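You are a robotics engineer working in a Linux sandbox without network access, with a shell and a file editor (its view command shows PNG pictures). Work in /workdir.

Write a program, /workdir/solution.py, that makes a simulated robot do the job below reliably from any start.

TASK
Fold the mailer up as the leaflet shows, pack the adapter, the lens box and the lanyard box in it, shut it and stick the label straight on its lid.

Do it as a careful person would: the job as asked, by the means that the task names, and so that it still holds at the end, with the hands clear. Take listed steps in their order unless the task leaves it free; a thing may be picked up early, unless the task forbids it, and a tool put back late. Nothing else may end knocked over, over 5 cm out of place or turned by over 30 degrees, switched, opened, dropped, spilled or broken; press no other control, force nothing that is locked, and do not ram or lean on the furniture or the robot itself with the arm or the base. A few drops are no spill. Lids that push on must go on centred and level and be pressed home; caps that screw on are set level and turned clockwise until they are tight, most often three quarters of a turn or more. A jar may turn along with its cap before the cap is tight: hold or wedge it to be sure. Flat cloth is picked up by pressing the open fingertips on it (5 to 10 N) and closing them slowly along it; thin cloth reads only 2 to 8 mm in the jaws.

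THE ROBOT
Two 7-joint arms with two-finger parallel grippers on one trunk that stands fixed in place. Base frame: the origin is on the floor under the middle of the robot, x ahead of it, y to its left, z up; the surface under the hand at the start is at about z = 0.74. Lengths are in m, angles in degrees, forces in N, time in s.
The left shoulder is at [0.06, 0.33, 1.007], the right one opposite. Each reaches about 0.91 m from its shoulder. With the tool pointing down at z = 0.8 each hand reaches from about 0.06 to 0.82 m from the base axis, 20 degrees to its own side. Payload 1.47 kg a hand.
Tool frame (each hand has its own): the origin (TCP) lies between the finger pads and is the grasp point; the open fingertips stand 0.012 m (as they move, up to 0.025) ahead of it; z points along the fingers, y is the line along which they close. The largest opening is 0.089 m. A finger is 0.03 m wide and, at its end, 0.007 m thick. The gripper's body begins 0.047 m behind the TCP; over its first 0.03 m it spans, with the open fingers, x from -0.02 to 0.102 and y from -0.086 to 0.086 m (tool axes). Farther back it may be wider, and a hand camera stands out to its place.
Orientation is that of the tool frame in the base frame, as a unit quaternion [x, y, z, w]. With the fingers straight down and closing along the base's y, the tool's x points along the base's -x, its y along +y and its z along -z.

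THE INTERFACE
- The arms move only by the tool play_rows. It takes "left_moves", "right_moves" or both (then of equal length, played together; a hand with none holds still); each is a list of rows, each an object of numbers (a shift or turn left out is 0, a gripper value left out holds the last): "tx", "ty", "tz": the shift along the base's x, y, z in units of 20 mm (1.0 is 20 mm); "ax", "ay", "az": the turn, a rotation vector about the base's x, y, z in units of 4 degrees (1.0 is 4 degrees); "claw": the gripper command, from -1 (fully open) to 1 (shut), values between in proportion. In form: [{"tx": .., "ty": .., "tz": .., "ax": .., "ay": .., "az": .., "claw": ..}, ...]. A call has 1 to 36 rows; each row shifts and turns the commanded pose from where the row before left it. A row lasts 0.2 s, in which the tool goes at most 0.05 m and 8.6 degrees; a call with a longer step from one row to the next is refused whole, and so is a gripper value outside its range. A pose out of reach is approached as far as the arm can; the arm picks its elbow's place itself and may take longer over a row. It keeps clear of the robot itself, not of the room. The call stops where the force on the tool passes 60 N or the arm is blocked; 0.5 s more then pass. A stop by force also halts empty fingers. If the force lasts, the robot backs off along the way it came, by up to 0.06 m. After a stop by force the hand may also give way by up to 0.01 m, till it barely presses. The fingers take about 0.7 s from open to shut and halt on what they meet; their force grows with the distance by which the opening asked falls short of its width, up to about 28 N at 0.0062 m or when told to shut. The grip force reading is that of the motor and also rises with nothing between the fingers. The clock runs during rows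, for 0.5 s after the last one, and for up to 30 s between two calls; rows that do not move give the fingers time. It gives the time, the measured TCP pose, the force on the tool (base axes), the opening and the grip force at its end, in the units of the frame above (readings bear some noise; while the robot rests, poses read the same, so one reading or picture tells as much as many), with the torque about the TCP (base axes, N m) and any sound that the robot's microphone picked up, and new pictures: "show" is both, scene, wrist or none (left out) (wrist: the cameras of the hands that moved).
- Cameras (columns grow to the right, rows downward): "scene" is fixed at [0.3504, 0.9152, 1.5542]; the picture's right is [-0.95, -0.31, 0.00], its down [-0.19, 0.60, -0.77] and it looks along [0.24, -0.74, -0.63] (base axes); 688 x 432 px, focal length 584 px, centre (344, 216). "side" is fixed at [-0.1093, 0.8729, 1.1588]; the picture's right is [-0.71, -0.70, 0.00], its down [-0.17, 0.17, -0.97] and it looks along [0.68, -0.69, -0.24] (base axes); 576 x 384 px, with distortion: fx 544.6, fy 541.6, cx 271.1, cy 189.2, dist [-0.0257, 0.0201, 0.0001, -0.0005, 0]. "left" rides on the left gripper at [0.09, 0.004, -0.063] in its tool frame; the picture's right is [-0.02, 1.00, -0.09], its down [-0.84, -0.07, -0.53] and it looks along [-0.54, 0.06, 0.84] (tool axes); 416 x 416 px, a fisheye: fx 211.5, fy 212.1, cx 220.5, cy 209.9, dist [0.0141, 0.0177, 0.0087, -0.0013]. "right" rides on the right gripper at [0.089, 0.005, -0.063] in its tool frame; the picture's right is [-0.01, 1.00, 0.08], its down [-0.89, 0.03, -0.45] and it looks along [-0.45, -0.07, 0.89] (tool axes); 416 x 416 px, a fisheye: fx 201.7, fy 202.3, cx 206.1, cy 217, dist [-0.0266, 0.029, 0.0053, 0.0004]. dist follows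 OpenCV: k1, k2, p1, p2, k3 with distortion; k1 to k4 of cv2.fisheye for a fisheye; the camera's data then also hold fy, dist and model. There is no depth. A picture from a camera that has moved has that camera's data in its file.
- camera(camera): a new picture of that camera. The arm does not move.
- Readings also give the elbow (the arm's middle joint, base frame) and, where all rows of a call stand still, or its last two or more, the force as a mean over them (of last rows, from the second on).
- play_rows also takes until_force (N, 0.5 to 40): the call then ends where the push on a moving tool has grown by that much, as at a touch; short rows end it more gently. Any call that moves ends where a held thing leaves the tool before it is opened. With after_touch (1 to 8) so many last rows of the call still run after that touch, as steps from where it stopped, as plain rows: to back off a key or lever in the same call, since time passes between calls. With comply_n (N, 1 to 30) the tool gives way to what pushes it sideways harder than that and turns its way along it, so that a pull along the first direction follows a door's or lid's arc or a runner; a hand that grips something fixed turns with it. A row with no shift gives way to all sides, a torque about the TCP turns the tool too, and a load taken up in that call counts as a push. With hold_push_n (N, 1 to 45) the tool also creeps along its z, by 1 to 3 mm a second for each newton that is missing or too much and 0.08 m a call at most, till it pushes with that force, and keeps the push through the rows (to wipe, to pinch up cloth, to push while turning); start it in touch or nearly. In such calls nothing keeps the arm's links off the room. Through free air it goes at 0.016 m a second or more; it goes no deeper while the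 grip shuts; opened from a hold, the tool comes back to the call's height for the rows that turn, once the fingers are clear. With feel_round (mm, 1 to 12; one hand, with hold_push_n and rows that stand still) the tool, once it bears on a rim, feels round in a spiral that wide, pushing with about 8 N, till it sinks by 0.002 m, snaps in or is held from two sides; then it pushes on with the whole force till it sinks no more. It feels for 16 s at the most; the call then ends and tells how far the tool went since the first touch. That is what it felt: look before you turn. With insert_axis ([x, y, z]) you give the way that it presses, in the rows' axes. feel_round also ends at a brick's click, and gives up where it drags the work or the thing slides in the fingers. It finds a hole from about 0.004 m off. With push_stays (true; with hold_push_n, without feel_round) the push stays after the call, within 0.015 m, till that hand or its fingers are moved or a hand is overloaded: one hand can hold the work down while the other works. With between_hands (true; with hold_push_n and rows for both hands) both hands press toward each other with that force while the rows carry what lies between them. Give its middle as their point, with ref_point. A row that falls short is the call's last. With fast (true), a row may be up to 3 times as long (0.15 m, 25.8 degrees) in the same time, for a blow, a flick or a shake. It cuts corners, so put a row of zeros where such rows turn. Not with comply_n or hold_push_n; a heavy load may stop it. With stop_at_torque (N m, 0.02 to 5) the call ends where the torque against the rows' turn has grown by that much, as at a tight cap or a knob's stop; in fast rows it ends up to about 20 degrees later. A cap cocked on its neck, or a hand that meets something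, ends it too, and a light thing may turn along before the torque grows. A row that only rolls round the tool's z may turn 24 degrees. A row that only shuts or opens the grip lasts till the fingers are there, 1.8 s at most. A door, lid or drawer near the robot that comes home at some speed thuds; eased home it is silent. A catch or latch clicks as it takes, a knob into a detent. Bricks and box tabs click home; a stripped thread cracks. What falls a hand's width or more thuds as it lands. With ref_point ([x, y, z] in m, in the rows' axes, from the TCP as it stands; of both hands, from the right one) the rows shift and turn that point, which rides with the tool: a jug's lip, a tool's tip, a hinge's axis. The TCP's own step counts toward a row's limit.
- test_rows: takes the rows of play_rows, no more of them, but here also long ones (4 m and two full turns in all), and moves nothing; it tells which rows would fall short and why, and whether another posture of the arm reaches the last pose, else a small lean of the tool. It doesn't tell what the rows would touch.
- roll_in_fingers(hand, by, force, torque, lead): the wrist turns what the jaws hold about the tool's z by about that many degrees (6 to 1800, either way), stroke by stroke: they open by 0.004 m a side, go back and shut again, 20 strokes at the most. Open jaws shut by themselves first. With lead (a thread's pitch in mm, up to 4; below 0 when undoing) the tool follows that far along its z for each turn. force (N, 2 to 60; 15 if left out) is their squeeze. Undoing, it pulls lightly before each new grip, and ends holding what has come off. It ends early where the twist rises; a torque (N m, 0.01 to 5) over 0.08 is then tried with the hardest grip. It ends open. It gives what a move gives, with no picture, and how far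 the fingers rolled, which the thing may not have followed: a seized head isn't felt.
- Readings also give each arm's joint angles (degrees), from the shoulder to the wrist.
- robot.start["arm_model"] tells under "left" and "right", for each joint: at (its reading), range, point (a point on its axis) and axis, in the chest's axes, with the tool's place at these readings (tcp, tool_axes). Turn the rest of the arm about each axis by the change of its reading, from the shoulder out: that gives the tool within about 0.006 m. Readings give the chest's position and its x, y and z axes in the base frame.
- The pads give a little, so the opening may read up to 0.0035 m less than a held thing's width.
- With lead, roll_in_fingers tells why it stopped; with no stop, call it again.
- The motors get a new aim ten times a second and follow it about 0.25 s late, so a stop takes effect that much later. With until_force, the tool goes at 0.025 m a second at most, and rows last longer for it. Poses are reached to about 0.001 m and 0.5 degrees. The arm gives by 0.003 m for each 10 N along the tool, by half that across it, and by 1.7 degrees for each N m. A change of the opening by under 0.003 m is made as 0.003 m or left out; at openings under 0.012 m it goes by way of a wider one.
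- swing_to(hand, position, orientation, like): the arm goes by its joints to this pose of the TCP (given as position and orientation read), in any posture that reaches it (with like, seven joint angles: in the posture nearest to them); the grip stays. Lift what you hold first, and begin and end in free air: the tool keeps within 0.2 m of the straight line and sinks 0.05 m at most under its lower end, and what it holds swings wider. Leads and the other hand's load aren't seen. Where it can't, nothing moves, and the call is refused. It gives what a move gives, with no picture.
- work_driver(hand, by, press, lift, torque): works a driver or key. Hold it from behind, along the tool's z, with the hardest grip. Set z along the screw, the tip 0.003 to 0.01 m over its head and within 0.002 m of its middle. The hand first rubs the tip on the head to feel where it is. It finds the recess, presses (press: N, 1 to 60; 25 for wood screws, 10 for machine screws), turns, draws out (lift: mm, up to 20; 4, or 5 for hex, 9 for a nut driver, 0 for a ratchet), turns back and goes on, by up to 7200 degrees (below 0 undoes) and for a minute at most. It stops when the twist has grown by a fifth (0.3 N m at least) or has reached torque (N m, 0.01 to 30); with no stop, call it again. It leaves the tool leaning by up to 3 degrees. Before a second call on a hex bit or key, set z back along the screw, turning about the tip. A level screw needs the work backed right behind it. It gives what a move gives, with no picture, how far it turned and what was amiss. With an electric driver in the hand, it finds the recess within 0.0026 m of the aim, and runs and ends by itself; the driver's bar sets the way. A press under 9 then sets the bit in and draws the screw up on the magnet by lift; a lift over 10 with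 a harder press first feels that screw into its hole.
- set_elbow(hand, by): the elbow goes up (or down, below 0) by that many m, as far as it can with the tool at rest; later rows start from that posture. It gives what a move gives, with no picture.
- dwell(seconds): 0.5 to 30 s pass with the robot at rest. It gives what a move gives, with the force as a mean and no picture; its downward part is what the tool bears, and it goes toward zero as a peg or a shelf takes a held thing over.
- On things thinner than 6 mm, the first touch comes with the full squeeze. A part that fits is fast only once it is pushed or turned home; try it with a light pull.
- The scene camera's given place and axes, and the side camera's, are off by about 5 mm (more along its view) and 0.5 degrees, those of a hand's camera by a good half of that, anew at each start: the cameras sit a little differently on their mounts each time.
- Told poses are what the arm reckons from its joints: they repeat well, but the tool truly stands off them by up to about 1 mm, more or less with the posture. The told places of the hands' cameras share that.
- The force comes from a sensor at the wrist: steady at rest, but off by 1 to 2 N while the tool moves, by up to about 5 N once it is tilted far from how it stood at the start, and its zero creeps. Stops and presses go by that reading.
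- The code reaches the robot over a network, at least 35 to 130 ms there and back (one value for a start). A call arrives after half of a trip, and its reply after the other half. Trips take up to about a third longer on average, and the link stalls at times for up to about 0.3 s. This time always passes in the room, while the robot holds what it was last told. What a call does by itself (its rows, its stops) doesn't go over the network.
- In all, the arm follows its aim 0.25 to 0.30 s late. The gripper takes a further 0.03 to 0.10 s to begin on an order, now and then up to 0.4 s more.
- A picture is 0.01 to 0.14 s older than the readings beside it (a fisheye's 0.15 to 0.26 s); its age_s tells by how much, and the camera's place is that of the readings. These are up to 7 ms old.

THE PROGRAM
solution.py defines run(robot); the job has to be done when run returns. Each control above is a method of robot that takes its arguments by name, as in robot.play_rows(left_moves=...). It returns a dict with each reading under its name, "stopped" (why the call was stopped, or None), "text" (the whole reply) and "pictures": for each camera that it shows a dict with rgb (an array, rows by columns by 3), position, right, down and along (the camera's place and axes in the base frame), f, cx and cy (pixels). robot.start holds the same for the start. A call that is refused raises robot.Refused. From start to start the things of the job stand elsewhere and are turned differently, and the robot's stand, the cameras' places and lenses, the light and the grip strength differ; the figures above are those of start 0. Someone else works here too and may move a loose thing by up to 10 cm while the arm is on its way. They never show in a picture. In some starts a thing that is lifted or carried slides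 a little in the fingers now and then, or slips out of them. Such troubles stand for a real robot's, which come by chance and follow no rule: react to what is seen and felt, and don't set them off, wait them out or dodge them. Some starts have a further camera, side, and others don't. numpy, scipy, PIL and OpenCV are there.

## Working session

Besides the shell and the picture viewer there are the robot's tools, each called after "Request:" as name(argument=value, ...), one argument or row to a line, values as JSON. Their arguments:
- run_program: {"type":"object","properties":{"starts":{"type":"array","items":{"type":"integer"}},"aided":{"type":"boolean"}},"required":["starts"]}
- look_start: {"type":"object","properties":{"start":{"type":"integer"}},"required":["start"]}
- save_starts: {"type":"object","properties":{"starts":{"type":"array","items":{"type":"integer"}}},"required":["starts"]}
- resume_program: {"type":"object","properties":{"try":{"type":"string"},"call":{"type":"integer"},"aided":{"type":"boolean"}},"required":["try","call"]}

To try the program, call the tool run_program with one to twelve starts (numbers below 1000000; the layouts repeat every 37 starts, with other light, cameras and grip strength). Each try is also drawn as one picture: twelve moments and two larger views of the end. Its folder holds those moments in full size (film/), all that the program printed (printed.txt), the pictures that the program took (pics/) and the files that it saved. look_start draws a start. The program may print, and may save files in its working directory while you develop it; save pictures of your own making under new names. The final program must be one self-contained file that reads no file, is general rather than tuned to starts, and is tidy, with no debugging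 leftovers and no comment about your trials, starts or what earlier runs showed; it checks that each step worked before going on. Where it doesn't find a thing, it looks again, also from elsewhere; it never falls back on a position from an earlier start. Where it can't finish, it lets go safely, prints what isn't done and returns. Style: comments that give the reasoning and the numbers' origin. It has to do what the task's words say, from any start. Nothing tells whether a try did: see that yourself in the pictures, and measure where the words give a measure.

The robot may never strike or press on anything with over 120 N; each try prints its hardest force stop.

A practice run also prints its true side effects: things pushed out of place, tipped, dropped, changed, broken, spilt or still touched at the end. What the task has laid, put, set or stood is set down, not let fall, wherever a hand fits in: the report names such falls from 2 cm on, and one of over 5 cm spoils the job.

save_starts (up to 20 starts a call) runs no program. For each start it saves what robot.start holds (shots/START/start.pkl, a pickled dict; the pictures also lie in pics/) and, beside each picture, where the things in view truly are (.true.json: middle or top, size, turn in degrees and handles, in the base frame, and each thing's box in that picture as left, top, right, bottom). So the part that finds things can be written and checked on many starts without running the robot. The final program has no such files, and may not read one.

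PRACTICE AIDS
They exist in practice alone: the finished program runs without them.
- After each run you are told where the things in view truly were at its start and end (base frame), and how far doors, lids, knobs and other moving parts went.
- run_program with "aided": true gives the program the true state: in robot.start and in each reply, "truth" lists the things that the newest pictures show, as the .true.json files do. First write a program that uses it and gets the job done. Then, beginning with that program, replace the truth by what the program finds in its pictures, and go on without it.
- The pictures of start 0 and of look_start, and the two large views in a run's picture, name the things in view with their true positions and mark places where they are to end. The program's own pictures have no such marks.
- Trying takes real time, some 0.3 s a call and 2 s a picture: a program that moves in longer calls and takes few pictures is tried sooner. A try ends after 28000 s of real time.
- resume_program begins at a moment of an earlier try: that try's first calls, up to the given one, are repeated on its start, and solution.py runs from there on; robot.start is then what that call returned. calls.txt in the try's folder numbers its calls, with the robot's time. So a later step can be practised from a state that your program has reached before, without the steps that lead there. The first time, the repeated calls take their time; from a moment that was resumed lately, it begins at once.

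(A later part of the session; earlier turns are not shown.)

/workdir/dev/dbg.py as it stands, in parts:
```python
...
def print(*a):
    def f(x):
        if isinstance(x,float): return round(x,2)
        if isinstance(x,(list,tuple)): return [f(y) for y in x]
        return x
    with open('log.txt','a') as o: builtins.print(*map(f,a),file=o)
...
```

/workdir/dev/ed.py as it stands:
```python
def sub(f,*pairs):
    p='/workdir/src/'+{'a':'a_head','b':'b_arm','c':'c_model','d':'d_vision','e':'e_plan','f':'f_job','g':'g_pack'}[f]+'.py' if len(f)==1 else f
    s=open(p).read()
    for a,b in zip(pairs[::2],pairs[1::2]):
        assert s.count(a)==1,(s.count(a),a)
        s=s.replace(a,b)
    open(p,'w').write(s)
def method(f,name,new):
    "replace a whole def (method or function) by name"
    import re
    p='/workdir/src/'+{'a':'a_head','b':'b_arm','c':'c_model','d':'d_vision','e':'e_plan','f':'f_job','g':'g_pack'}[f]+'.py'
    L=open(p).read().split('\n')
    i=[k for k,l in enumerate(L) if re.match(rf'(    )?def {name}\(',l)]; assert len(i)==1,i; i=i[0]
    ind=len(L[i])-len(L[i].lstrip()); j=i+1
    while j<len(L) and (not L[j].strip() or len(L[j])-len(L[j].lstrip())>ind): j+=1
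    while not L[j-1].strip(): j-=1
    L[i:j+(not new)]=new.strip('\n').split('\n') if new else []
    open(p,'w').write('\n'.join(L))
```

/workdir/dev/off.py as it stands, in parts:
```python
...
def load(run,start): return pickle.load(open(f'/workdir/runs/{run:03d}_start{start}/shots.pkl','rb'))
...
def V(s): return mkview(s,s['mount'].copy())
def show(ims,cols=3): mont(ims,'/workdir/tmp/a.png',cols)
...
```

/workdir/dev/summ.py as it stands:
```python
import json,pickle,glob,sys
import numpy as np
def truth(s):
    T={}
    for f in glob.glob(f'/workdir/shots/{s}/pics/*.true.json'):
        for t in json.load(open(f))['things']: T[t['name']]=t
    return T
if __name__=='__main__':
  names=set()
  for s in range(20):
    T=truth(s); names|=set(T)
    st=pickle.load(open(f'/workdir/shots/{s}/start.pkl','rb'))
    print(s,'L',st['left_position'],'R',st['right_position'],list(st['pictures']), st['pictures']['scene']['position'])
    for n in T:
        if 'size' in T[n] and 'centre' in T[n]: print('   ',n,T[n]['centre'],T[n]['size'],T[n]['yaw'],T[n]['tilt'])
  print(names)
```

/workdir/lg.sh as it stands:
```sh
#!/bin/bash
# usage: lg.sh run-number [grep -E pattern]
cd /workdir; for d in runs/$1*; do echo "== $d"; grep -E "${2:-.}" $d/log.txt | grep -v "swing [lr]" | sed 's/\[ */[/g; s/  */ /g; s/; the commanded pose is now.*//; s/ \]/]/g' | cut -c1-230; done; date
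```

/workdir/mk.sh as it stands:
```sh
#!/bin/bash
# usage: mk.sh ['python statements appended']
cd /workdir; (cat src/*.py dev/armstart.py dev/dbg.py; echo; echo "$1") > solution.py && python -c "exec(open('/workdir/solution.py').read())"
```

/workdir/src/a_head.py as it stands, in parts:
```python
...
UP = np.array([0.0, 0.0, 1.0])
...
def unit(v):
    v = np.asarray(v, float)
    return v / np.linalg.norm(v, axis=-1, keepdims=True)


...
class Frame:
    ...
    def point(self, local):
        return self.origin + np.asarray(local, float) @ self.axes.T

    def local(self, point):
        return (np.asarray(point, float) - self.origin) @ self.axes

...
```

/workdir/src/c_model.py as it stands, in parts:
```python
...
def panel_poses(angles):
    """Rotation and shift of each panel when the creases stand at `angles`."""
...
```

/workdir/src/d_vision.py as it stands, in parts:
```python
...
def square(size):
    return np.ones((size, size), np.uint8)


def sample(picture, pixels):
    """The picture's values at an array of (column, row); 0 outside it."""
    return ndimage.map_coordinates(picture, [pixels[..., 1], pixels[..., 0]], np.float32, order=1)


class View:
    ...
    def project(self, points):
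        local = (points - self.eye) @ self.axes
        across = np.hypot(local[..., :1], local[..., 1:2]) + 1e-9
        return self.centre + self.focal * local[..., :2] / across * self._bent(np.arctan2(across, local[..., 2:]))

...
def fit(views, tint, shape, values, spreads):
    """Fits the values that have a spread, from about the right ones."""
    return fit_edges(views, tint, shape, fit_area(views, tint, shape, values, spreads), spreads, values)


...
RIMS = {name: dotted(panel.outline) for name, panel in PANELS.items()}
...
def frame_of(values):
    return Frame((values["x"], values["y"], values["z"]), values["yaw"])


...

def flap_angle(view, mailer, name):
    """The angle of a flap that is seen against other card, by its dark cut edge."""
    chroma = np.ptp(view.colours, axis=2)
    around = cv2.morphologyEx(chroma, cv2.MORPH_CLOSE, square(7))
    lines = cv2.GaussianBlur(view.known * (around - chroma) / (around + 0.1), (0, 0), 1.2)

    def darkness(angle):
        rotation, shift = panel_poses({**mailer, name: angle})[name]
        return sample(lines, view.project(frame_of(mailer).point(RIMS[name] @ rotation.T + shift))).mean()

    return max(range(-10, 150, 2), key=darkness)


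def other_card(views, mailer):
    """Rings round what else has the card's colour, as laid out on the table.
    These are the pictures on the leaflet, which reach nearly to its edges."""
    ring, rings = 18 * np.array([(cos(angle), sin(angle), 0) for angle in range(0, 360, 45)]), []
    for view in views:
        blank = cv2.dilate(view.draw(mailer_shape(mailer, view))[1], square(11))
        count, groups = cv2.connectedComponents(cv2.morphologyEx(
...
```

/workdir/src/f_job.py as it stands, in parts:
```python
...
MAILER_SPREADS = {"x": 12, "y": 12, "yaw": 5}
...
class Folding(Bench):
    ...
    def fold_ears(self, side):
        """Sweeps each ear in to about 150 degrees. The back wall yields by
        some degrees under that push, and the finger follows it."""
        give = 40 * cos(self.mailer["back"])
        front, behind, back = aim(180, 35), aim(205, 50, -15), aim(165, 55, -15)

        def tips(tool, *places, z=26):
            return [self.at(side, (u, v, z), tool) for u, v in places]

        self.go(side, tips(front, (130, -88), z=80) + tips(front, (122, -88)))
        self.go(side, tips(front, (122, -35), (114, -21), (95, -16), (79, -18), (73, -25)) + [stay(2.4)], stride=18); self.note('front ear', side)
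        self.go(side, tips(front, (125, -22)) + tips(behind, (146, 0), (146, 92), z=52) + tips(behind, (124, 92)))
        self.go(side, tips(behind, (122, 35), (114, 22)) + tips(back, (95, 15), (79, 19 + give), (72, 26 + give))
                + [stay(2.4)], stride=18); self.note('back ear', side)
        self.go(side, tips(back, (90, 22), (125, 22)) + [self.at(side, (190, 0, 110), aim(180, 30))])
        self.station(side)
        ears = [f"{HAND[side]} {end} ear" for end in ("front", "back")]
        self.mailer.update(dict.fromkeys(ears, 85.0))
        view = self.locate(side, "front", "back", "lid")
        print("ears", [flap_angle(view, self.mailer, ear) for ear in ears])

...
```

```bash
cd /workdir && ./lg.sh 066_start0 | tail -60
```

```text
 45 loc r m0.97/159 mv [0 0 0] d[-0.7 -0.8 -0.2] t0 
 47 pinch R [201 0 0] w84.0 [0 -1 4] d[-0.7 -0.8 -0.2] t0 
 51 loc r m0.97/167 mv [0 0 0] d[0.3 -1.1 0.] t0 
 pose [554.9 -15.3 739.9] -89.96
## 2 raise the front wall call 52 t=90
 56 loc r m0.97/158 mv [0 0 0] d[0.5 -0.9 0.] t0 
 58 pinch R [204 0 0] w84.0 [0 -1 3] d[0.5 -0.9 0.] t0 
 64 astride L [35 -64 44] w64.3 [0 0 0] d[12.5 -0.9 0.] t15 
 66 gripped L [24 -64 67] w3.2 [1 3 2] d[10.5 1.9 -1.] t19 F=46 LO=10 
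 68 down L [31 -64 25] w2.9 [1 3 -1] R [204 -1 0] w84.0 [-2 -4 3] d[1.6 4. -1.] t1 F=47 
 71 turned L [31 -37 32] w2.9 [0 0 1] d[0.5 -1.9 1.] t4 F=108 
 74 loc r m0.97/321 mv [-3 -4 1] d[-0.3 -0.3 0.1] t0 F=57(57) 
## 3 crease the front wall call 74 t=127
 81 pressed L [-39 -21 16] w0.0 [4 -1 11] R [32 23 7] w0.0 [2 -4 35] d[-0.4 -1.3 0.1] t0 F=153 LFE=-51 RFE=-51 
 87 loc l m0.92/250 mv [0 0 0] d[-0.1 -0.4 -0.] t0 F=86(85) LFE=-23 RFE=-23 
## 4 raise the back wall call 87 t=162
 91 under L [-64 226 18] w0.0 [0 -1 0] d[-5.1 0.7 -0.] t17 F=90 RFE=-23 RO=10 
 95 held L [-52 223 37] w0.0 [-1 -1 -1] R [29 -18 6] w0.0 [-1 2 30] d[-3.1 -0.4 -0.] t1 B=12 LFE=-23 lid=9 RFE=-23 
 101 loc l m0.85/175 mv [1 -3 2] d[-0.9 -0.2 0.1] t0 RFE=-23 
 limits LJ4min=21
## 5 crease the back wall call 101 t=191
 105 pressed L [-23 11 27] w0.0 [0 5 24] R [207 0 2] w0.0 [1 -3 31] d[-0.9 -0.2 0.1] t0 B=151 F=78 LBE=-36 RBE=-36 
 111 loc l m0.66/151 mv [-3 0 0] d[-3.4 0.1 0.2] t0 LBE=-15 LFE=-23 RFE=-23 
## 6 fold the left side call 111 t=213
 117 loc l m0.74/151 mv [3 0 0] d[-0.9 -0.2 0.3] t0 LBE=-15 LFE=-23 RFE=-23 
 120 loc l m0.72/134 mv [1 0 0] d[-1. 0.1 0.4] t0 B=83(85) F=89(87) lid=-0(-4) RBE=-15 RFE=-23 
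 123 front ear L [-75 -24 26] w0.0 [-1 0 1] R [46 -46 24] w3.2 [1 -1 7] d[0. 1.1 0.4] t0 LBE=-15 LFE=149 RFE=-23 
 126 back ear L [-76 29 26] w0.0 [-1 -1 0] R [46 -47 24] w3.2 [0 -1 7] d[-1. 0.1 0.4] t0 B=74 LBE=137 LFE=83 RFE=-23 
 129 loc l m0.90/145 mv [0 0 0] d[0. 0.2 0.5] t0 B=73(75) F=89(87) lid=-0(-4) RBE=-15 RFE=-23 
ears [86, 78]
 132 under L [-196 -11 50] w0.0 [-1 -1 0] d[-5. 0.5 0.5] t17 RBE=-13 RFE=-23 RO=10 
 134 90 L [-104 -10 92] w0.0 [-1 -1 0] R [46 -47 24] w2.9 [0 0 8] d[0. 0.2 0.5] t0 LFE=89 LI=5 LO=87 LT=5 RFE=-23 
 137 loc l m0.91/149 mv [0 0 0] d[0.1 0.3 0.4] t0 B=73(75) F=89(87) LI=1(-1) LT=1(1) RBE=-13 RFE=-23 
 141 loc l m0.93/169 mv [5 -6 0] d[-0.5 -0.6 -0.3] t0 B=85(86) lid=6(4) RBE=-13 RFE=-23 
 144 45 L [-104 -6 91] w55.7 [-3 -1 1] R [67 51 120] w2.9 [1 -1 9] d[-0.5 -0.6 -0.3] t0 LBE=90 LFE=90 LI=14 LO=90 LT=26 RBE=-13 
 146 130 L [-82 -7 36] w46.7 [0 0 2] R [67 51 120] w2.9 [0 -1 10] d[-0.5 -0.6 -0.3] t0 LBE=90 LFE=90 LI=44 LO=90 LT=96 
 148 seat L [-90 -7 26] w9.6 [-1 -5 14] R [67 51 120] w2.9 [-1 -1 9] d[0.5 -0.6 -0.3] t0 LBE=90 LFE=90 LI=111 LO=90 LT=69 
 [149] play_rows: ['heard: click']
 150 home L [-89 -6 62] w0.0 [0 0 18] R [67 50 120] w3.2 [0 -2 10] d[0.5 -0.6 -0.3] t0 LBE=89 LFE=89 LI=84 LO=90 LT=95 RBE=-13 
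 153 loc l m0.91/128 mv [-1 2 0] d[-0.2 0.4 -0.3] t3 B=88(87) LT=95 lid=5(1) RBE=-13 RFE=-23 
## 7 fold the right side call 155 t=289
 162 loc r m0.74/205 mv [-1 -2 0] d[-0.9 -1.3 -0.4] t0 LT=95 RBE=-13 RFE=-23 
 165 loc r m0.68/160 mv [0 0 0] d[-0.5 -1.4 -0.2] t0 B=88(88) F=89(88) LI=84 LT=95 lid=1(0) 
 168 loc r m0.68/156 mv [1 -1 0] d[-0.1 -0.5 0.2] t0 B=88(88) F=89(88) LI=84 LT=95 lid=1(0) 
 171 front ear L [-46 -47 25] w2.9 [0 -1 8] R [75 -24 24] w0.0 [1 0 -1] d[-0.1 -0.5 0.2] t0 LI=84 LT=95 RBE=-13 RFE=149 
 174 back ear L [-46 -47 24] w3.2 [1 0 7] R [76 24 24] w0.0 [0 -2 0] d[0.8 -2.5 -0.8] t0 LI=84 LT=95 RBE=148 RFE=83 
 177 loc r m0.89/166 mv [-1 0 0] d[-0.6 -1. 0.1] t0 B=90(89) F=89(88) LI=84 LT=95 lid=1(0) 
ears [84, 84]
 180 under R [197 -10 47] w0.0 [0 -1 0] d[5.4 -1. 0.1] t17 LI=84 LT=95 
 182 90 L [-45 -48 25] w2.9 [0 0 7] R [104 -9 90] w0.0 [1 -1 0] d[-0.6 -1. 0.1] t1 LI=84 LT=95 RI=5 RO=88 RT=5 
 185 loc r m0.84/182 mv [0 0 0] d[-0.6 -1. 0.1] t1 B=90(90) F=89(88) LI=84 LT=95 lid=1(0) RI=1(-3) 
 188 45 L [-46 -48 25] w2.9 [0 0 8] R [102 -6 89] w56.0 [2 -1 1] d[-0.6 -1. 0.1] t1 LI=84 LT=95 RFE=90 RI=13 RO=90 RT=30 
 190 130 L [-46 -48 24] w2.9 [-1 0 8] R [80 -6 34] w46.4 [-1 -1 2] d[-0.6 -1. 0.1] t0 LI=84 LT=95 RBE=90 RFE=90 RI=42 RO=90 RT=99 
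 192 seat L [-45 -48 24] w3.2 [1 0 7] R [91 -6 22] w9.6 [1 -6 12] d[-0.6 -1. 0.1] t0 LI=85 LT=94 RBE=90 RFE=90 RI=112 RO=90 RT=68 
 [193] play_rows: ['heard: click']
 194 home L [-46 -48 24] w2.9 [1 0 6] R [88 -6 62] w0.0 [1 -3 23] d[-1.6 -1. 0.1] t0 LI=85 LT=94 RFE=90 RI=85 RO=90 RT=94 
 197 loc r m0.92/130 mv [1 0 0] d[-1. -1.5 0.1] t0 B=90(89) F=89(88) LI=85 LT=94 lid=1(1) 
 pose [554.5 -1. 739.9] -89.88
DONE 371.3 550.19
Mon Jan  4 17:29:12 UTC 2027
```

```bash
cd /workdir && tail -3 runs/066_start0/calls.txt && ./mk.sh 'FIRST=8;LOAD="/workdir/runs/066_start0/state8.pkl"'
```

```text
197 367.6 s camera
198 369.8 s play_rows
199 371.3 s play_rows
```

Request:
resume_program(
  try="066_start0",
  call=197,
  aided=true,
)

```text
start 0: the program ran to its end; ended at 421 s after 35 calls; force stops 0; side effects: wo lens is still touched; picture: runs/069_start0/film.png
truly, at the start (base frame, m): mailer middle [0.585, -0.047, 0.741], turned -89.0 degrees; adapter middle [0.747, 0.438, 0.756], turned 23.0 degrees; mailer inside top [0.589, -0.047, 0.743], turned -89.0 degrees; lens box middle [0.664, 0.383, 0.754], turned 123.0 degrees; lanyard box middle [0.58, 0.317, 0.752], turned 15.0 degrees; label middle [0.601, -0.356, 0.815], turned -122.0 degrees; mailer front wall middle [0.509, -0.048, 0.741], turned to 0.0 degrees (shut 90.0, open 0.0); mailer right outer wall middle [0.586, -0.169, 0.741], turned to -0.0 degrees (shut 90.0, open 0.0); mailer right front ear middle [0.512, -0.158, 0.741], turned to -0.0 degrees (shut 90.0, open 0.0); mailer back wall middle [0.66, -0.045, 0.741], turned to -0.0 degrees (shut 90.0, open 0.0); mailer right wall top middle [0.587, -0.201, 0.741], turned to -0.0 degrees (shut 90.0, open 0.0); mailer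 right back ear middle [0.66, -0.155, 0.741], turned to 0.0 degrees (shut 90.0, open 0.0); mailer right inner wall middle [0.587, -0.233, 0.741], turned to -0.0 degrees (shut 90.0, open 0.0); mailer left front ear middle [0.509, 0.062, 0.741], turned to -0.0 degrees (shut 90.0, open 0.0); mailer left outer wall middle [0.583, 0.076, 0.741], turned to -0.0 degrees (shut 90.0, open 0.0); mailer lid middle [0.734, -0.044, 0.741], turned to -0.0 degrees (shut 90.0, open 0.0)
truly, at the end (base frame, m): mailer middle [-0.091, 0.457, 0.072], turned 123.0 degrees; adapter middle [0.747, 0.438, 0.756], turned 23.0 degrees; lens box middle [0.514, 0.209, 0.846], turned -90.0 degrees; lanyard box middle [0.58, 0.317, 0.752], turned 15.0 degrees; label middle [0.601, -0.356, 0.815], turned -122.0 degrees; picking tray middle [0.68, 0.379, 0.745], turned 121.0 degrees; label feeder middle [0.646, -0.384, 0.777], turned -122.0 degrees
truly, parts that move: mailer front wall turns from 90 (shut) to 0 (open) degrees: 0 at the start, 0 to 152.8 on the way, 88.9 at the end; mailer right outer wall turns from 90 (shut) to 0 (open) degrees: -0 at the start, -3.1 to 90.4 on the way, 90.4 at the end; mailer right front ear turns from 90 (shut) to 0 (open) degrees: -0 at the start, -50.9 to 148.9 on the way, 90 at the end; mailer back wall turns from 90 (shut) to 0 (open) degrees: -0 at the start, -0 to 151.2 on the way, 89.5 at the end; mailer right wall top turns from 90 (shut) to 0 (open) degrees: -0 at the start, -0.5 to 99.3 on the way, 94.2 at the end; mailer right back ear turns from 90 (shut) to 0 (open) degrees: 0 at the start, -36.4 to 148.4 on the way, 89.9 at the end; mailer right inner wall turns from 90 (shut) to 0 (open) degrees: -0 at the start, -1.4 to 111.5 on the way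, 85.1 at the end; mailer left front ear turns from 90 (shut) to 0 (open) degrees: -0 at the start, -50.9 to 149.1 on the way, 89.4 at the end
```

```bash
cd /workdir && ./lg.sh 069
```

```text
== runs/069_start0
## 8 pack the lens box call 199 t=368
 [201] swing_to: ['heard: thud']
 211 gripped lens box L [-474 -593 13] w36.0 [0 0 -1] d[-735.7 -291.9 147.1] t123 
FAILED Trouble('the mailer is not to be seen')
 234 fail L [-538 -373 104] w36.0 [0 0 0] d[-735.7 -291.9 147.1] t123 
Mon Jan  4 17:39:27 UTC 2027
```

Request:
resume_program(
  try="066_start0",
  call=199,
  aided=true,
)

```text
start 0: the program ran to its end; ended at 711 s after 198 calls; force stops 0; side effects: none; picture: runs/070_start0/film.png
truly, at the start (base frame, m): mailer middle [0.585, -0.047, 0.741], turned -89.0 degrees; adapter middle [0.747, 0.438, 0.756], turned 23.0 degrees; mailer inside top [0.589, -0.047, 0.743], turned -89.0 degrees; lens box middle [0.664, 0.383, 0.754], turned 123.0 degrees; lanyard box middle [0.58, 0.317, 0.752], turned 15.0 degrees; label middle [0.601, -0.356, 0.815], turned -122.0 degrees; mailer front wall middle [0.509, -0.048, 0.741], turned to 0.0 degrees (shut 90.0, open 0.0); mailer right outer wall middle [0.586, -0.169, 0.741], turned to -0.0 degrees (shut 90.0, open 0.0); mailer right front ear middle [0.512, -0.158, 0.741], turned to -0.0 degrees (shut 90.0, open 0.0); mailer back wall middle [0.66, -0.045, 0.741], turned to -0.0 degrees (shut 90.0, open 0.0); mailer right wall top middle [0.587, -0.201, 0.741], turned to -0.0 degrees (shut 90.0, open 0.0); mailer right back ear middle [0.66, -0.155, 0.741], turned to 0.0 degrees (shut 90.0, open 0.0); mailer right inner wall middle [0.587, -0.233, 0.741], turned to -0.0 degrees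 (shut 90.0, open 0.0); mailer left front ear middle [0.509, 0.062, 0.741], turned to -0.0 degrees (shut 90.0, open 0.0); mailer left outer wall middle [0.583, 0.076, 0.741], turned to -0.0 degrees (shut 90.0, open 0.0); mailer lid middle [0.734, -0.044, 0.741], turned to -0.0 degrees (shut 90.0, open 0.0)
truly, at the end (base frame, m): adapter middle [0.535, 0.001, 0.755], turned 90.0 degrees; mailer inside top [0.532, 0.0, 0.743], turned -91.0 degrees; lens box middle [0.534, -0.055, 0.753], turned -90.0 degrees; lanyard box middle [0.536, 0.055, 0.751], turned -91.0 degrees; label middle [0.525, -0.015, 0.799], turned -100.0 degrees; mailer left wall top middle [0.53, 0.091, 0.799], turned to 94.2 degrees (shut 90.0, open 0.0); mailer left lid wing middle [0.531, 0.081, 0.776], turned to 93.2 degrees (shut 90.0, open 0.0); mailer left outer wall middle [0.53, 0.094, 0.77], turned to 89.5 degrees (shut 90.0, open 0.0); mailer left inner wall middle [0.53, 0.087, 0.771], turned to 85.1 degrees (shut 90.0, open 0.0); mailer lid middle [0.529, 0.0, 0.797], turned to 91.5 degrees (shut 90.0, open 0.0); mailer back wall middle [0.574, 0.0, 0.77], turned to 91.2 degrees (shut 90.0, open 0.0); mailer tuck flap middle [0.484, 0.001, 0.769], turned to 88.0 degrees (shut 90.0, open 0.0); mailer front wall middle [0.481, 0.001, 0.77], turned to 89.3 degrees (shut 90.0, open 0.0); mailer right wall top middle [0.527, -0.09, 0.799], turned to 94.1 degrees (shut 90.0, open 0.0); mailer right lid wing middle [0.529, -0.08, 0.776], turned to 94.2 degrees (shut 90.0, open 0.0); mailer right inner wall middle [0.527, -0.086, 0.771], turned to 85.1 degrees (shut 90.0, open 0.0)
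truly, parts that move: mailer front wall turns from 90 (shut) to 0 (open) degrees: 0 at the start, 0 to 89.4 on the way, 89.3 at the end; mailer right outer wall turns from 90 (shut) to 0 (open) degrees: -0 at the start, -0 to 89.5 on the way, 89.5 at the end; mailer right front ear turns from 90 (shut) to 0 (open) degrees: -0 at the start, -0 to 89.4 on the way, 89.4 at the end; mailer back wall turns from 90 (shut) to 0 (open) degrees: -0 at the start, -0 to 91.3 on the way, 91.2 at the end; mailer right wall top turns from 90 (shut) to 0 (open) degrees: -0 at the start, -0 to 94.2 on the way, 94.1 at the end; mailer right back ear turns from 90 (shut) to 0 (open) degrees: 0 at the start, 0 to 89.4 on the way, 89.4 at the end; mailer right inner wall turns from 90 (shut) to 0 (open) degrees: -0 at the start, -0 to 85.1 on the way, 85.1 at the end; mailer left front ear turns from 90 (shut) to 0 (open) degrees: -0 at the start, -0 to 89.4 on the way, 89.4 at the end
```

```bash
cd /workdir && ./lg.sh 070
```

```text
== runs/070_start0
## 8 pack the lens box call 199 t=371
 211 gripped lens box L [-383 109 14] w36.8 [0 -1 0] d[-0. -0.5 0.1] t0 
 219 loc r m0.91/196 mv [-1 -1 0] d[-0.7 -1. 0.1] t0 F(88) B(89) lid(0) 
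 221 over L [43 -11 105] w36.8 [0 0 0] d[-0.7 -1. 0.1] t0 len[43 -10 101]y0t0
 224 set L [43 3 17] w36.8 [0 0 0] d[-0.7 -1. 0.1] t0 len[43 3 13]y0t0
 230 loc r m0.90/198 mv [0 0 0] d[-1. -1.1 0.1] t0 F(88) B(89) lid(0) len[43 3 13]y0t0
## 9 pack the lanyard box call 230 t=419
 242 gripped lanyard box L [-317 25 13] w37.6 [0 0 4] d[-1. -1.1 0.1] t0 len[43 3 13]y0t0
 248 loc r m0.89/197 mv [0 0 0] d[-1. -1.2 0.1] t0 F(88) B(89) lid(1) len[43 3 13]y0t0
 250 over L [-44 -11 104] w37.6 [0 0 0] d[-1. -1.2 0.1] t0 len[43 3 13]y0t0 lan[-44 -10 103]y0t0
 253 set L [-44 2 12] w37.6 [0 0 1] d[-1. -1.2 0.1] t0 len[43 3 13]y0t0 lan[-44 3 11]y0t0
 259 spread L [2 -10 105] w50.9 [0 0 0] d[2. -0.2 0.1] t0 len[58 3 13]y0t0 lan[-53 4 11]y0t0
 263 loc r m0.91/191 mv [-3 -1 0] d[-1.1 -1.1 -0.3] t0 F(89) B(89) lid(1) len[58 3 13]y0t0 lan[-53 4 11]y0t0
## 10 pack the adapter call 263 t=467
 275 gripped adapter L [-439 197 18] w41.3 [0 -1 0] d[-1.1 -1.1 -0.3] t0 len[58 3 13]y0t0 lan[-53 4 11]y0t0
 282 loc r m0.89/187 mv [0 0 0] d[-1.5 -0.8 -0.3] t0 F(88) B(89) lid(0) len[58 3 13]y0t0 lan[-53 4 11]y0t0
 284 over L [-1 -11 105] w41.3 [-1 0 -1] d[-1.5 -0.8 -0.3] t0 len[58 3 13]y0t0 lan[-53 4 11]y0t0 ada[-1 -9 104]y0t0
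 287 set L [-1 2 16] w41.3 [0 -1 2] d[-1.5 -0.8 -0.3] t0 len[58 3 13]y0t0 lan[-53 4 11]y0t0 ada[-1 4 15]y0t0
 293 loc r m0.90/191 mv [0 0 0] d[-1.4 -0.8 -0.3] t0 F(88) B(89) lid(0) len[58 3 13]y0t0 lan[-53 4 11]y0t0 ada[-1 4 15]y0t0
## 11 fold the right wing call 293 t=514
 299 loc r m0.89/186 mv [0 0 0] d[-1.2 -0.9 -0.4] t0 F(89) B(89) lid(-0) len[58 3 13]y0t0 lan[-53 4 11]y0t0 ada[-1 4 15]y0t0
 303 swept L [-31 -47 38] w3.2 [-1 -1 8] R [48 42 105] w12.0 [2 -1 1] d[-0.2 -0.9 -0.4] t0 RW=166 len[59 4 13]y1t0 lan[-53 4 11]y0t0 ada[0 4 15]y0t0
 306 loc r m0.91/126 mv [0 0 1] d[-0.4 -1.3 0.2] t0 B=90(90) lid=-1(-1) len[59 3 13]y1t0 lan[-53 4 11]y0t0 ada[0 4 15]y0t0
wing 110
## 12 fold the left wing call 308 t=547
 315 loc l m0.91/127 mv [1 0 0] d[0.3 -0.9 -0.1] t0 F(88) B(91) lid(-4) len[59 3 13]y1t0 lan[-53 4 11]y0t0 ada[0 4 15]y0t0
 319 swept L [-49 43 106] w12.0 [-1 -1 1] R [29 -47 37] w3.2 [2 -1 8] d[-0.7 -0.9 -0.1] t0 LW=165 len[59 3 13]y1t0 lan[-53 4 12]y0t0 ada[0 4 16]y0t0
 322 loc l m0.90/105 mv [1 0 0] d[0.2 -1.3 -0.6] t0 B=90(90) lid=-1(-2) len[59 3 13]y1t0 lan[-53 4 12]y0t0 ada[-1 4 15]y0t0
wing 70
## 13 crease the tuck call 324 t=584
 328 loc l m0.87/136 mv [0 0 0] d[-0. -1.2 -0.3] t0 B(90) lid(-3) tuck(2) len[58 3 13]y1t0 lan[-53 4 11]y0t0 ada[-1 4 15]y0t0
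 332 pinched L [-59 52 181] w3.2 [1 -2 2] d[1. 1.8 -0.3] t0 len[58 4 14]y1t0 lan[-53 4 12]y0t0 ada[-1 4 16]y0t0
 334 tuck L [-59 -26 123] w3.2 [-1 -4 1] d[1.1 -2.1 1.7] t0 lid=27 tuck=91 len[59 4 14]y2t0 lan[-53 3 12]y0t0 ada[0 4 16]y1t0
 336 lid L [-59 -51 102] w3.2 [-1 -3 4] d[1. 0.9 0.7] t0 lid=48 tuck=71 len[58 4 13]y1t0 lan[-53 4 11]y0t0 ada[-1 4 15]y0t0
 341 loc l m0.86/109 mv [0 -3 -1] d[-0.3 -0.9 -0.3] t0 B=90(90) lid=24(25) tuck(47) len[58 4 13]y1t0 lan[-54 4 11]y0t0 ada[-1 4 15]y0t0
## 14 shut the lid call 341 t=627
 343 on L [1 -17 135] w57.3 [0 -1 2] d[-0.3 -0.9 -0.3] t0 lid=32 tuck=58 len[58 4 13]y1t0 lan[-54 4 11]y0t0 ada[-1 4 15]y0t0
 345 114 L [2 -13 92] w41.3 [0 -4 4] d[0.7 -2.8 0.7] t0 lid=48 tuck=110 len[59 4 13]y2t0 lan[-53 3 11]y1t0 ada[0 5 15]y1t0
 347 in L [1 -20 76] w41.9 [-1 -3 4] d[0.7 -2.8 0.7] t0 lid=60 tuck=111 len[59 4 13]y2t0 lan[-53 3 11]y0t0 ada[0 5 15]y1t0
 349 80 L [1 -27 72] w45.6 [-2 -1 7] d[0.7 -1.8 0.7] t0 lid=73 tuck=102 len[59 5 13]y2t0 lan[-54 4 11]y0t0 ada[-1 5 15]y1t0
 351 home L [1 -21 64] w66.4 [0 2 7] d[0.2 13.2 0.7] t0 lid=73 tuck=102 len[59 5 13]y2t0 lan[-54 5 11]y0t0 ada[-1 6 15]y1t0
 354 loc l m0.88/176 mv [0 -15 0] d[-0.1 -0.3 0.2] t0 F(85) B(89) lid(112) len[59 6 13]y2t0 lan[-54 6 11]y0t0 ada[-1 7 15]y1t0
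## 15 peel the label off call 354 t=645
skew 90
 362 pinched R [370 45 77] w0.3 [0 -1 2] d[-0.1 -0.3 0.2] t0 F=89 lid=73 tuck=102 len[59 6 13]y2t0 lan[-54 6 11]y0t0 ada[-1 7 15]y1t0 lab[356 78 76]y-30t0
 364 lift R [370 45 78] w0.3 [1 -1 0] d[-0.1 -0.3 0.2] t0 F=89 lid=73 tuck=102 len[59 6 13]y2t0 lan[-54 6 11]y0t0 ada[-1 7 15]y1t0 lab[356 78 77]y-30t2
 366 lift R [370 45 80] w0.3 [0 2 -1] d[-0.1 -0.3 0.2] t0 F=89 lid=73 tuck=102 len[59 6 13]y2t0 lan[-54 6 11]y0t0 ada[-1 7 15]y1t0 lab[356 78 78]y-30t7
 368 lift R [369 44 83] w0.3 [1 0 0] d[-0.1 -0.3 0.2] t0 F=89 lid=73 tuck=102 len[59 6 13]y2t0 lan[-54 6 11]y0t0 ada[-1 7 15]y1t0 lab[357 77 80]y-30t9
 370 lift R [369 45 85] w0.3 [0 0 0] d[-0.1 -0.3 0.2] t0 F=89 lid=73 tuck=102 len[59 6 13]y2t0 lan[-54 6 11]y0t0 ada[-1 7 15]y1t0 lab[357 77 81]y-30t13
 372 lift R [370 45 89] w0.3 [1 -1 0] d[-0.1 -0.3 0.2] t0 F=89 lid=73 tuck=102 len[59 6 13]y2t0 lan[-54 6 11]y0t0 ada[-1 7 15]y1t0 lab[357 77 83]y-30t12
## 16 stick the label on call 373 t=674
 376 loc l m0.81/169 mv [-1 0 0] d[-0.9 0.1 0.1] t0 F=89 lid=73 tuck=102 len[59 6 13]y2t0 lan[-54 6 11]y0t0 ada[-1 7 15]y1t0 lab[374 68 142]y-30t12
 379 over L [-89 9 150] w0.0 [0 -1 1] d[-0.9 0.1 0.1] t0 F=89 lid=73 tuck=102 len[59 6 13]y2t0 lan[-54 6 11]y0t0 ada[-1 7 15]y1t0 lab[14 0 90]y0t15
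held 0.73 [14.05, 0.38, 0.76]
 383 laid L [-89 9 151] w0.0 [0 -1 1] R [41 -21 90] w0.3 [5 -6 26] d[-0.9 0.1 0.1] t0 F=89 lid=75 tuck=101 len[58 6 13]y2t1 lan[-54 6 11]y0t0 ada[-1 7 15]y1t0 lab[13 1 86]y0t11
 385 tacked L [7 17 71] w0.0 [-1 -3 19] R [41 -19 90] w1.6 [3 -3 25] d[-0.9 0.1 0.1] t0 F=89 lid=76 RW=96 tuck=100 len[57 7 12]y2t0 lan[-54 6 11]y0t0 ada[-1 7 15]y1t0 lab[15 5 79]y-1t29
 387 off L [3 20 71] w0.0 [5 -1 16] d[-9. 5. -0.9] t0 F=89 lid=76 RW=98 tuck=100 len[56 6 13]y1t0 lan[-54 7 11]y0t0 ada[0 7 15]y0t0 lab[16 5 82]y-2t32
 395 end L [-93 18 149] w0.0 [0 -1 1] d[-4.1 7.1 -0.9] t0 F=89 lid=92 len[55 7 13]y1t0 lan[-55 7 11]y0t0 ada[-1 7 15]y1t0 lab[15 -3 59]y-9t3
stuck 0.69 [16.58, -2.44, -8.64]
DONE 711.2 454.43
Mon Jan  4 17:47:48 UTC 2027
```

View /workdir/runs/070_start0/film.png

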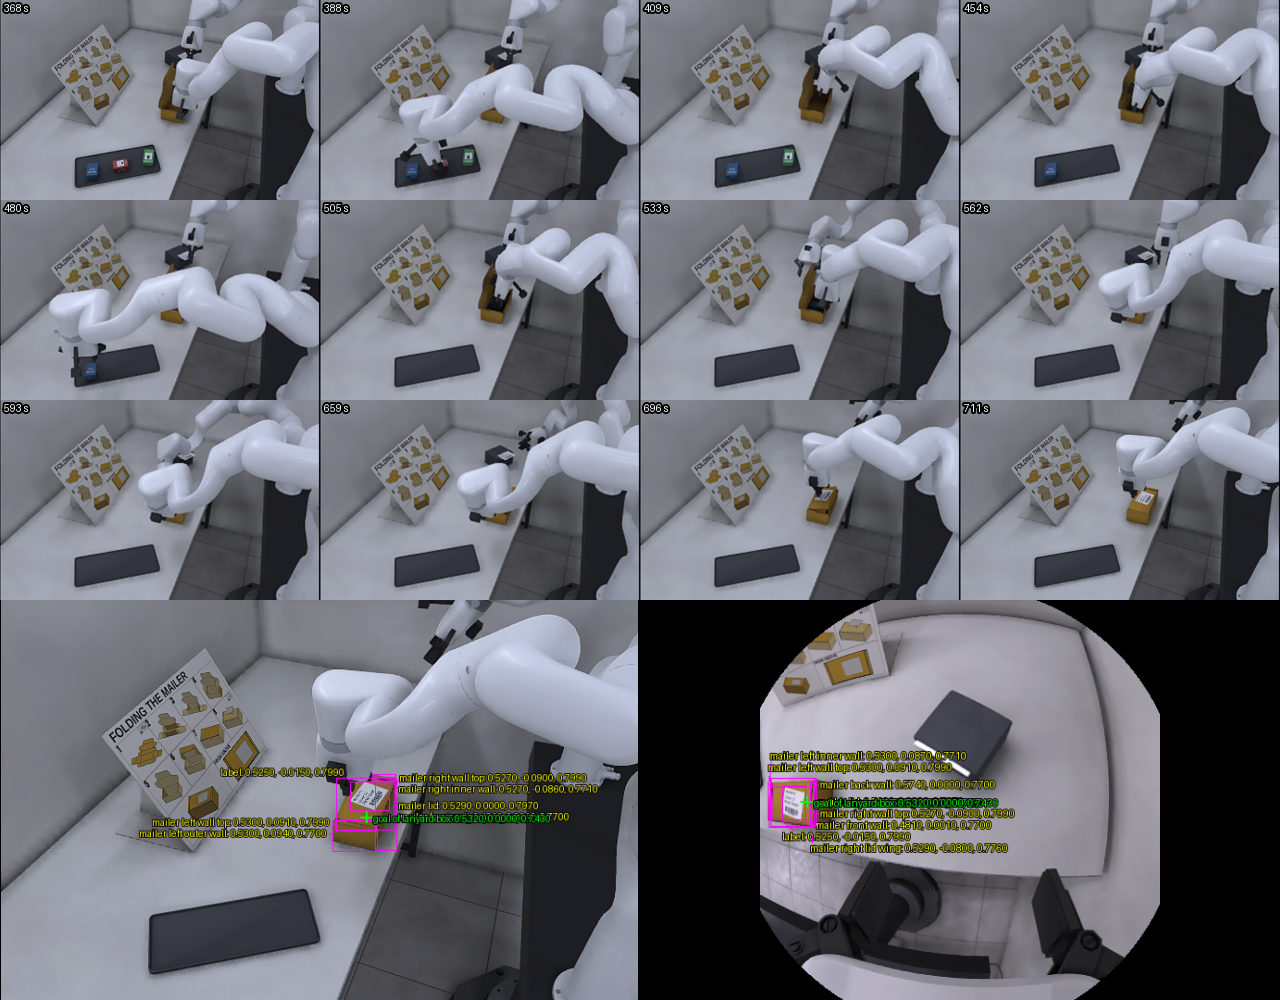

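```bash
cd /workdir && ls runs/070_start0/pics | grep png | tr '\n' ' ' | cut -c1-1800; cat dev/mont.py; grep -E "^ *(19[0-9]|20[0-9]) " runs/033_start0/log.txt | cut -c1-250 | tail -12; tail -12 runs/033_start0/log.txt | cut -c1-250
```

```text
243_left.png 247_left.png 252_left.png 260_right.png 262_left.png 266_left.png 272_right.png 276_left.png 281_left.png 285_left.png 291_right.png 293_left.png 296_left.png 303_left.png 307_right.png 311_left.png 316_left.png 320_left.png 327_right.png 329_left.png 333_left.png 339_right.png 345_right.png 350_right.png 353_right.png 363_left.png 367_left.png 370_left.png 376_left.png 381_left.png 383_left.png 385_left.png 391_left.png 393_left.png 395_left.png 397_left.png 399_left.png 401_left.png 404_left.png 408_right.png 413_right.png 415_right.png 417_right.png 419_right.png 421_right.png 423_right.png 427_left.png 430_left.png 432_left.png 434_left.png 436_left.png 438_left.png 447_left.png 449_left.png 
import sys,glob,json
from PIL import Image, ImageDraw
import numpy as np
def mont(fs,out,cols=3,scale=1.0,crop=None):
    ims=[]
    for f in fs:
        im=Image.open(f).convert('RGB') if isinstance(f,str) else Image.fromarray(f)
        if crop: im=im.crop(crop)
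        if scale!=1: im=im.resize((int(im.width*scale),int(im.height*scale)),Image.LANCZOS)
        if isinstance(f,str): ImageDraw.Draw(im).text((3,3),f.split('/')[-1],fill=(255,0,0))
        ims.append(im)
    w=max(i.width for i in ims);h=max(i.height for i in ims)
    M=Image.new('RGB',(w*min(cols,len(ims)),h*((len(ims)+cols-1)//cols)))
    for i,im in enumerate(ims): M.paste(im,(w*(i%cols),h*(i//cols)))
    M.save(out)
if __name__=='__main__':
    import argparse
    a=argparse.ArgumentParser();a.add_argument('fs',nargs='+');a.add_argument('-o',default='/workdir/tmp/a.png');a.add_argument('-c',type=int,default=3);a.add_argument('-s',type=float,default=1);a.add_argument('-b',default=None)
    a=a.parse_args(); mont(a.fs,a.o,a.c,a.s,tuple(map(int,a.b.split(','))) if a.b else None)
5 291.4 on L [  0 -15 136] w56 [-0.2 -0.   0.9] R [17 63 19] w0 [ 0.1 -0.5 -0.2] M[0.498, -0.033, 0.741] y-93.0 t0 B=91 F=90 LLW=99 LWT=94 lid=32 RIW=84 RLW=91 ROW=90 RWT=95 tuck=58
8 294.2 85 L [  0 -19 105] w54 [ 0.  -2.3  2.7] R [17 62 19] w0 [ 0.7  0.5 -0.2] M[0.499, -0.033, 0.741] y-93.0 t0 B=91 F=90 LLW=99 LWT=94 lid=39 RBE=89 RIW=84 RLW=91 ROW=90 RWT=95 tuck=84
11 296.1 114 L [  1 -11  93] w41 [-0.4 -3.2  2.8] R [16 62 19] w0 [0.6 1.9 0.1] M[0.5, -0.033, 0.741] y-94.0 t0 B=91 F=90 LLW=99 LWT=94 lid=46 RBE=89 RIW=84 RLW=91 ROW=90 RWT=95 tuck=113
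14 298.0 in L [  1 -18  77] w42 [-0.6 -2.   4. ] R [16 62 19] w0 [0.7 1.4 0.2] M[0.5, -0.033, 0.741] y-94.0 t0 B=91 F=90 LLW=99 LWT=94 lid=58 RBE=89 RIW=84 RLW=91 ROW=90 RWT=95 tuck=114
17 299.7 80 L [  1 -27  71] w46 [ 0.1 -0.3  3.5] R [16 62 19] w0 [ 0.3 -0.4 -0.1] M[0.499, -0.033, 0.741] y-94.0 t0 B=91 F=89 LLW=99 LWT=94 lid=74 RBE=89 RIW=84 RLW=91 ROW=90 RWT=95 tuck=102
20 302.1 90 L [  1 -28  63] w46 [-0.1  1.   3.3] R [15 85 19] w0 [ 0.3 -0.3 -0.3] M[0.476, -0.032, 0.741] y-94.0 t0 B=91 F=89 LLW=99 LWT=94 lid=86 RFE=89 RIW=84 RLW=91 ROW=90 RWT=95 tuck=94
23 306.4 home L [  1 -29  58] w46 [0.2 0.2 4. ] R [16 87 19] w0 [ 0.1 -0.4 -0.3] M[0.474, -0.031, 0.741] y-94.0 t0 B=91 F=89 LIW=85 LLW=99 LWT=94 lid=92 RFE=89 RIW=84 RLW=91 RWT=95 tuck=88
26 311.1 shut L [-169   22  121] w45 [ 0.2 -0.5  0. ] R [17 88 19] w0 [ 0.2 -0.6 -0.1] M[0.473, -0.03, 0.741] y-94.0 t0 B=91 LLW=99 LOW=90 LWT=94 lid=92 RIW=84 RLW=91 ROW=90 RWT=95 tuck=88
M[0.473, -0.03, 0.741] y-94.0 t0 B=91 F=89 LIW=85 LLW=99 LOW=90 LWT=94 lid=92 RBE=89 RFE=89 RIW=84 RLW=91 ROW=90 RWT=95 tuck=88
```

```bash
cd /workdir/dev && cat > /tmp/t.py <<'E'
exec(open('/workdir/dev/off.py').read())
S=load(70,0); print([(s['n'],s['stage'],s['hand'][0]) for s in S])
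print(S[-1]['T']['label'])
ims=[s['picture']['rgb'] for s in S if s['n'] in (230,293,306,322,341,354,376,380,396,397,358,357)]
show(ims,4)
E
python /tmp/t.py; cat ../runs/068_start24/printed.txt | head
```

```text
[(203, 8, 'l'), (207, 8, 'l'), (219, 8, 'r'), (230, 8, 'r'), (234, 9, 'l'), (238, 9, 'l'), (248, 9, 'r'), (263, 9, 'r'), (267, 10, 'l'), (271, 10, 'l'), (282, 10, 'r'), (293, 10, 'r'), (299, 11, 'r'), (306, 11, 'r'), (315, 12, 'l'), (322, 12, 'l'), (328, 13, 'l'), (341, 13, 'l'), (354, 14, 'l'), (358, 15, 'r'), (376, 16, 'l'), (381, 16, 'l'), (397, 16, 'l')]
{'name': 'label', 'centre': [0.525, -0.015, 0.799], 'size': [0.08, 0.06, 0.0], 'yaw': -100.0, 'tilt': 3, 'foot_top_z': [0.797, 0.801]}
```

View /workdir/tmp/a.png

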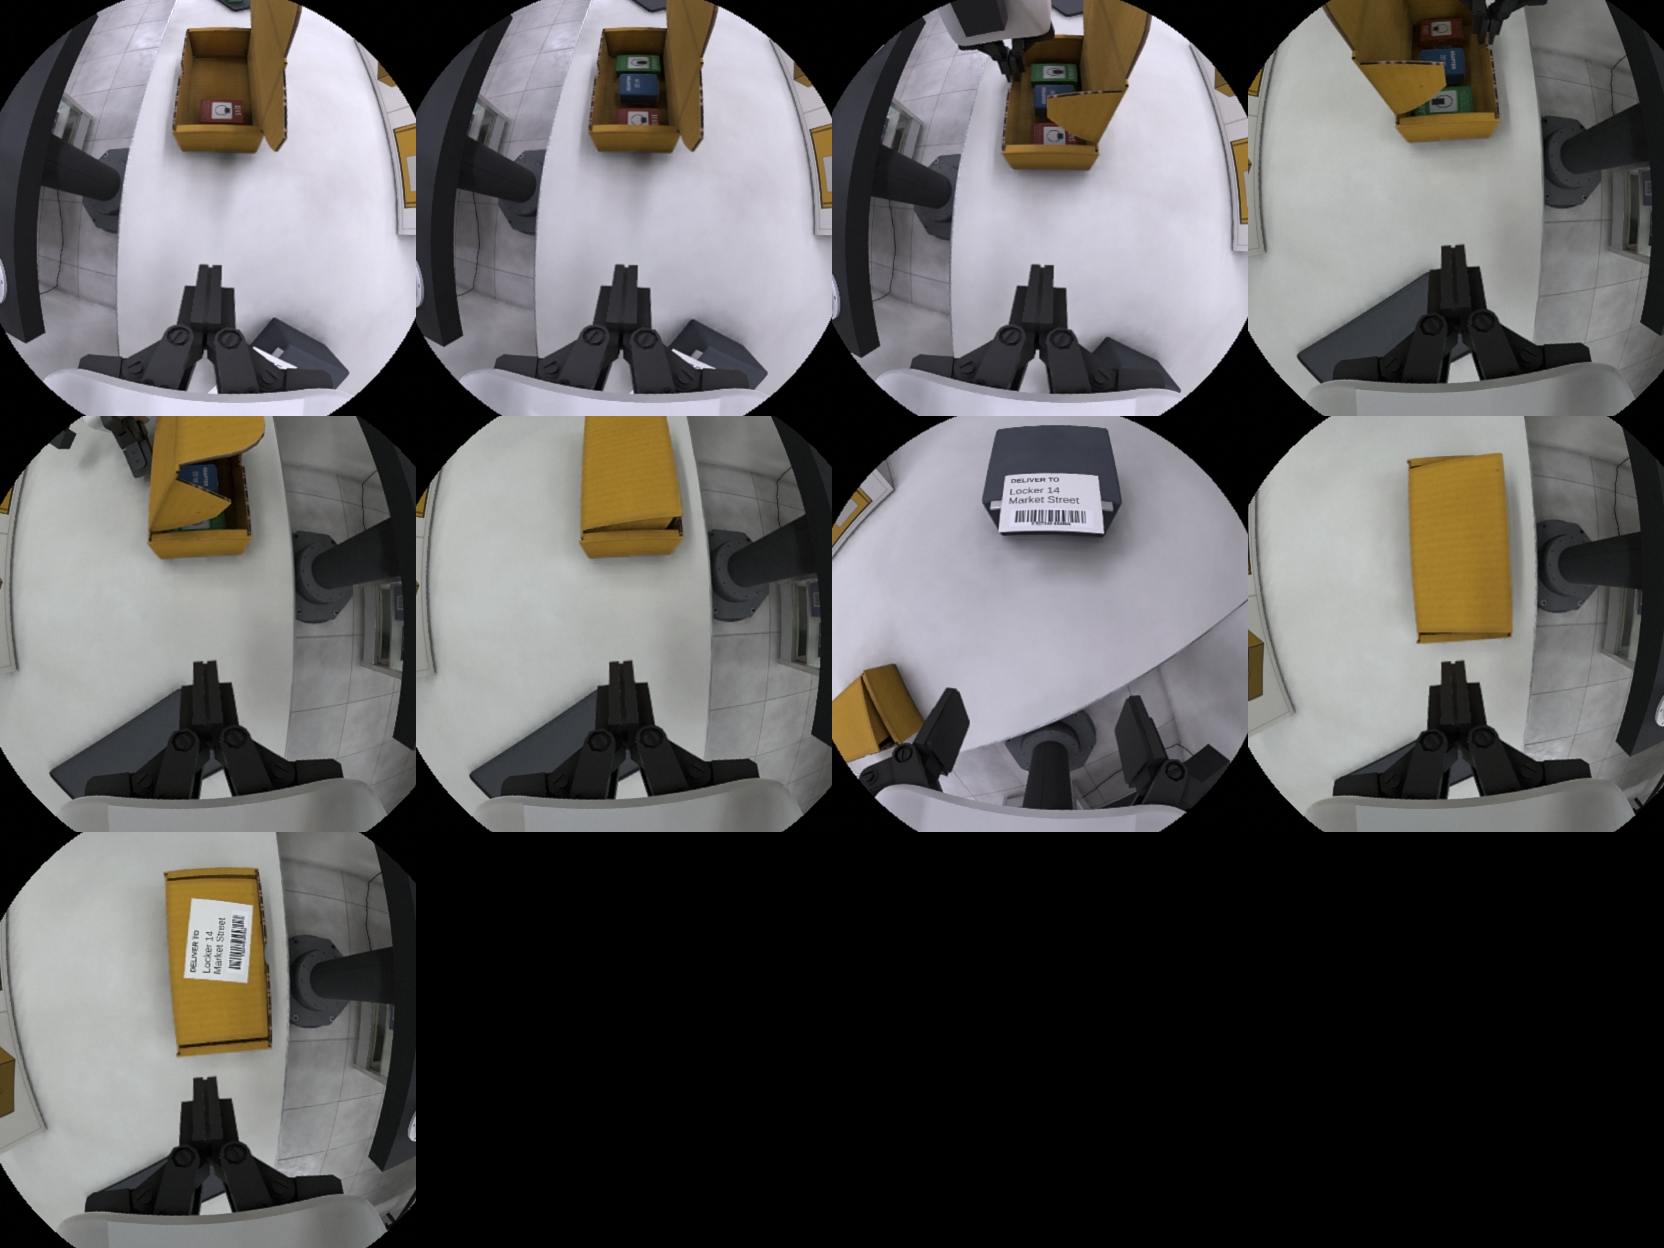

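```bash
cd /workdir/dev && cat > /tmp/t.py <<'E'
exec(open('/workdir/dev/ed.py').read())
method('d','flap_angle','''
def flap_angle(view, mailer, name):
    """The angle of a flap that is seen against other card, by the dark line
    of those of its cut edges that face the camera."""
    orange = np.maximum(view.colours[..., 0] - view.colours[..., 2], 0)
    around = cv2.morphologyEx(orange, cv2.MORPH_CLOSE, square(7))
    lines = cv2.GaussianBlur(view.known * (around - orange) / (around + 0.1), (0, 0), 1.5)
    frame, rim = frame_of(mailer), RIMS[name]
    outward = unit(np.cross(np.roll(rim, -1, axis=0) - rim, UP))
    outward *= np.sign(np.sum(outward * (rim - rim.mean(axis=0))))

    def darkness(angle):
        rotation, shift = panel_poses({**mailer, name: angle})[name]
        points = rim @ rotation.T + shift
        facing = np.sum(outward @ rotation.T * unit(frame.local(view.eye) - points), axis=1)
        return np.average(sample(lines, view.project(frame.point(points))), weights=np.maximum(facing, 0.01) ** 2)

    return max(range(-10, 150, 2), key=darkness)
''')
exec(open('/workdir/dev/off.py').read())
for run,ns in ((70,{306:['right wing'],322:['left wing'],315:['left wing'],299:['right wing'],328:['left wing'],341:['left wing']}),(66,{129:['left front ear','left back ear'],120:['left front ear','left back ear'],177:['right front ear','right back ear']})):
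    S=load(run,0)
    for i,s in enumerate(S):
        if s['n'] in ns:
            m=fit([V(s)],'card',mailer_shape,s['prior'],{**MAILER_SPREADS,**dict.fromkeys(s['free'],8)}).values
            print(s['n'],[(flap_angle(V(s),m,n),s['T'].get('mailer '+n.replace('wing','lid wing'),{}).get('now')) for n in ns[s['n']]])
E
python /tmp/t.py
```

```text
299 [(20, 0.0)]
306 [(96, 166.0)]
315 [(26, 0.8)]
322 [(96, 165.4)]
328 [(94, 93.8)]
341 [(30, 93.2)]
120 [(10, -23.2), (12, -15.0)]
129 [(84, 82.9), (78, 137.1)]
177 [(84, 82.8), (84, 148.4)]
```

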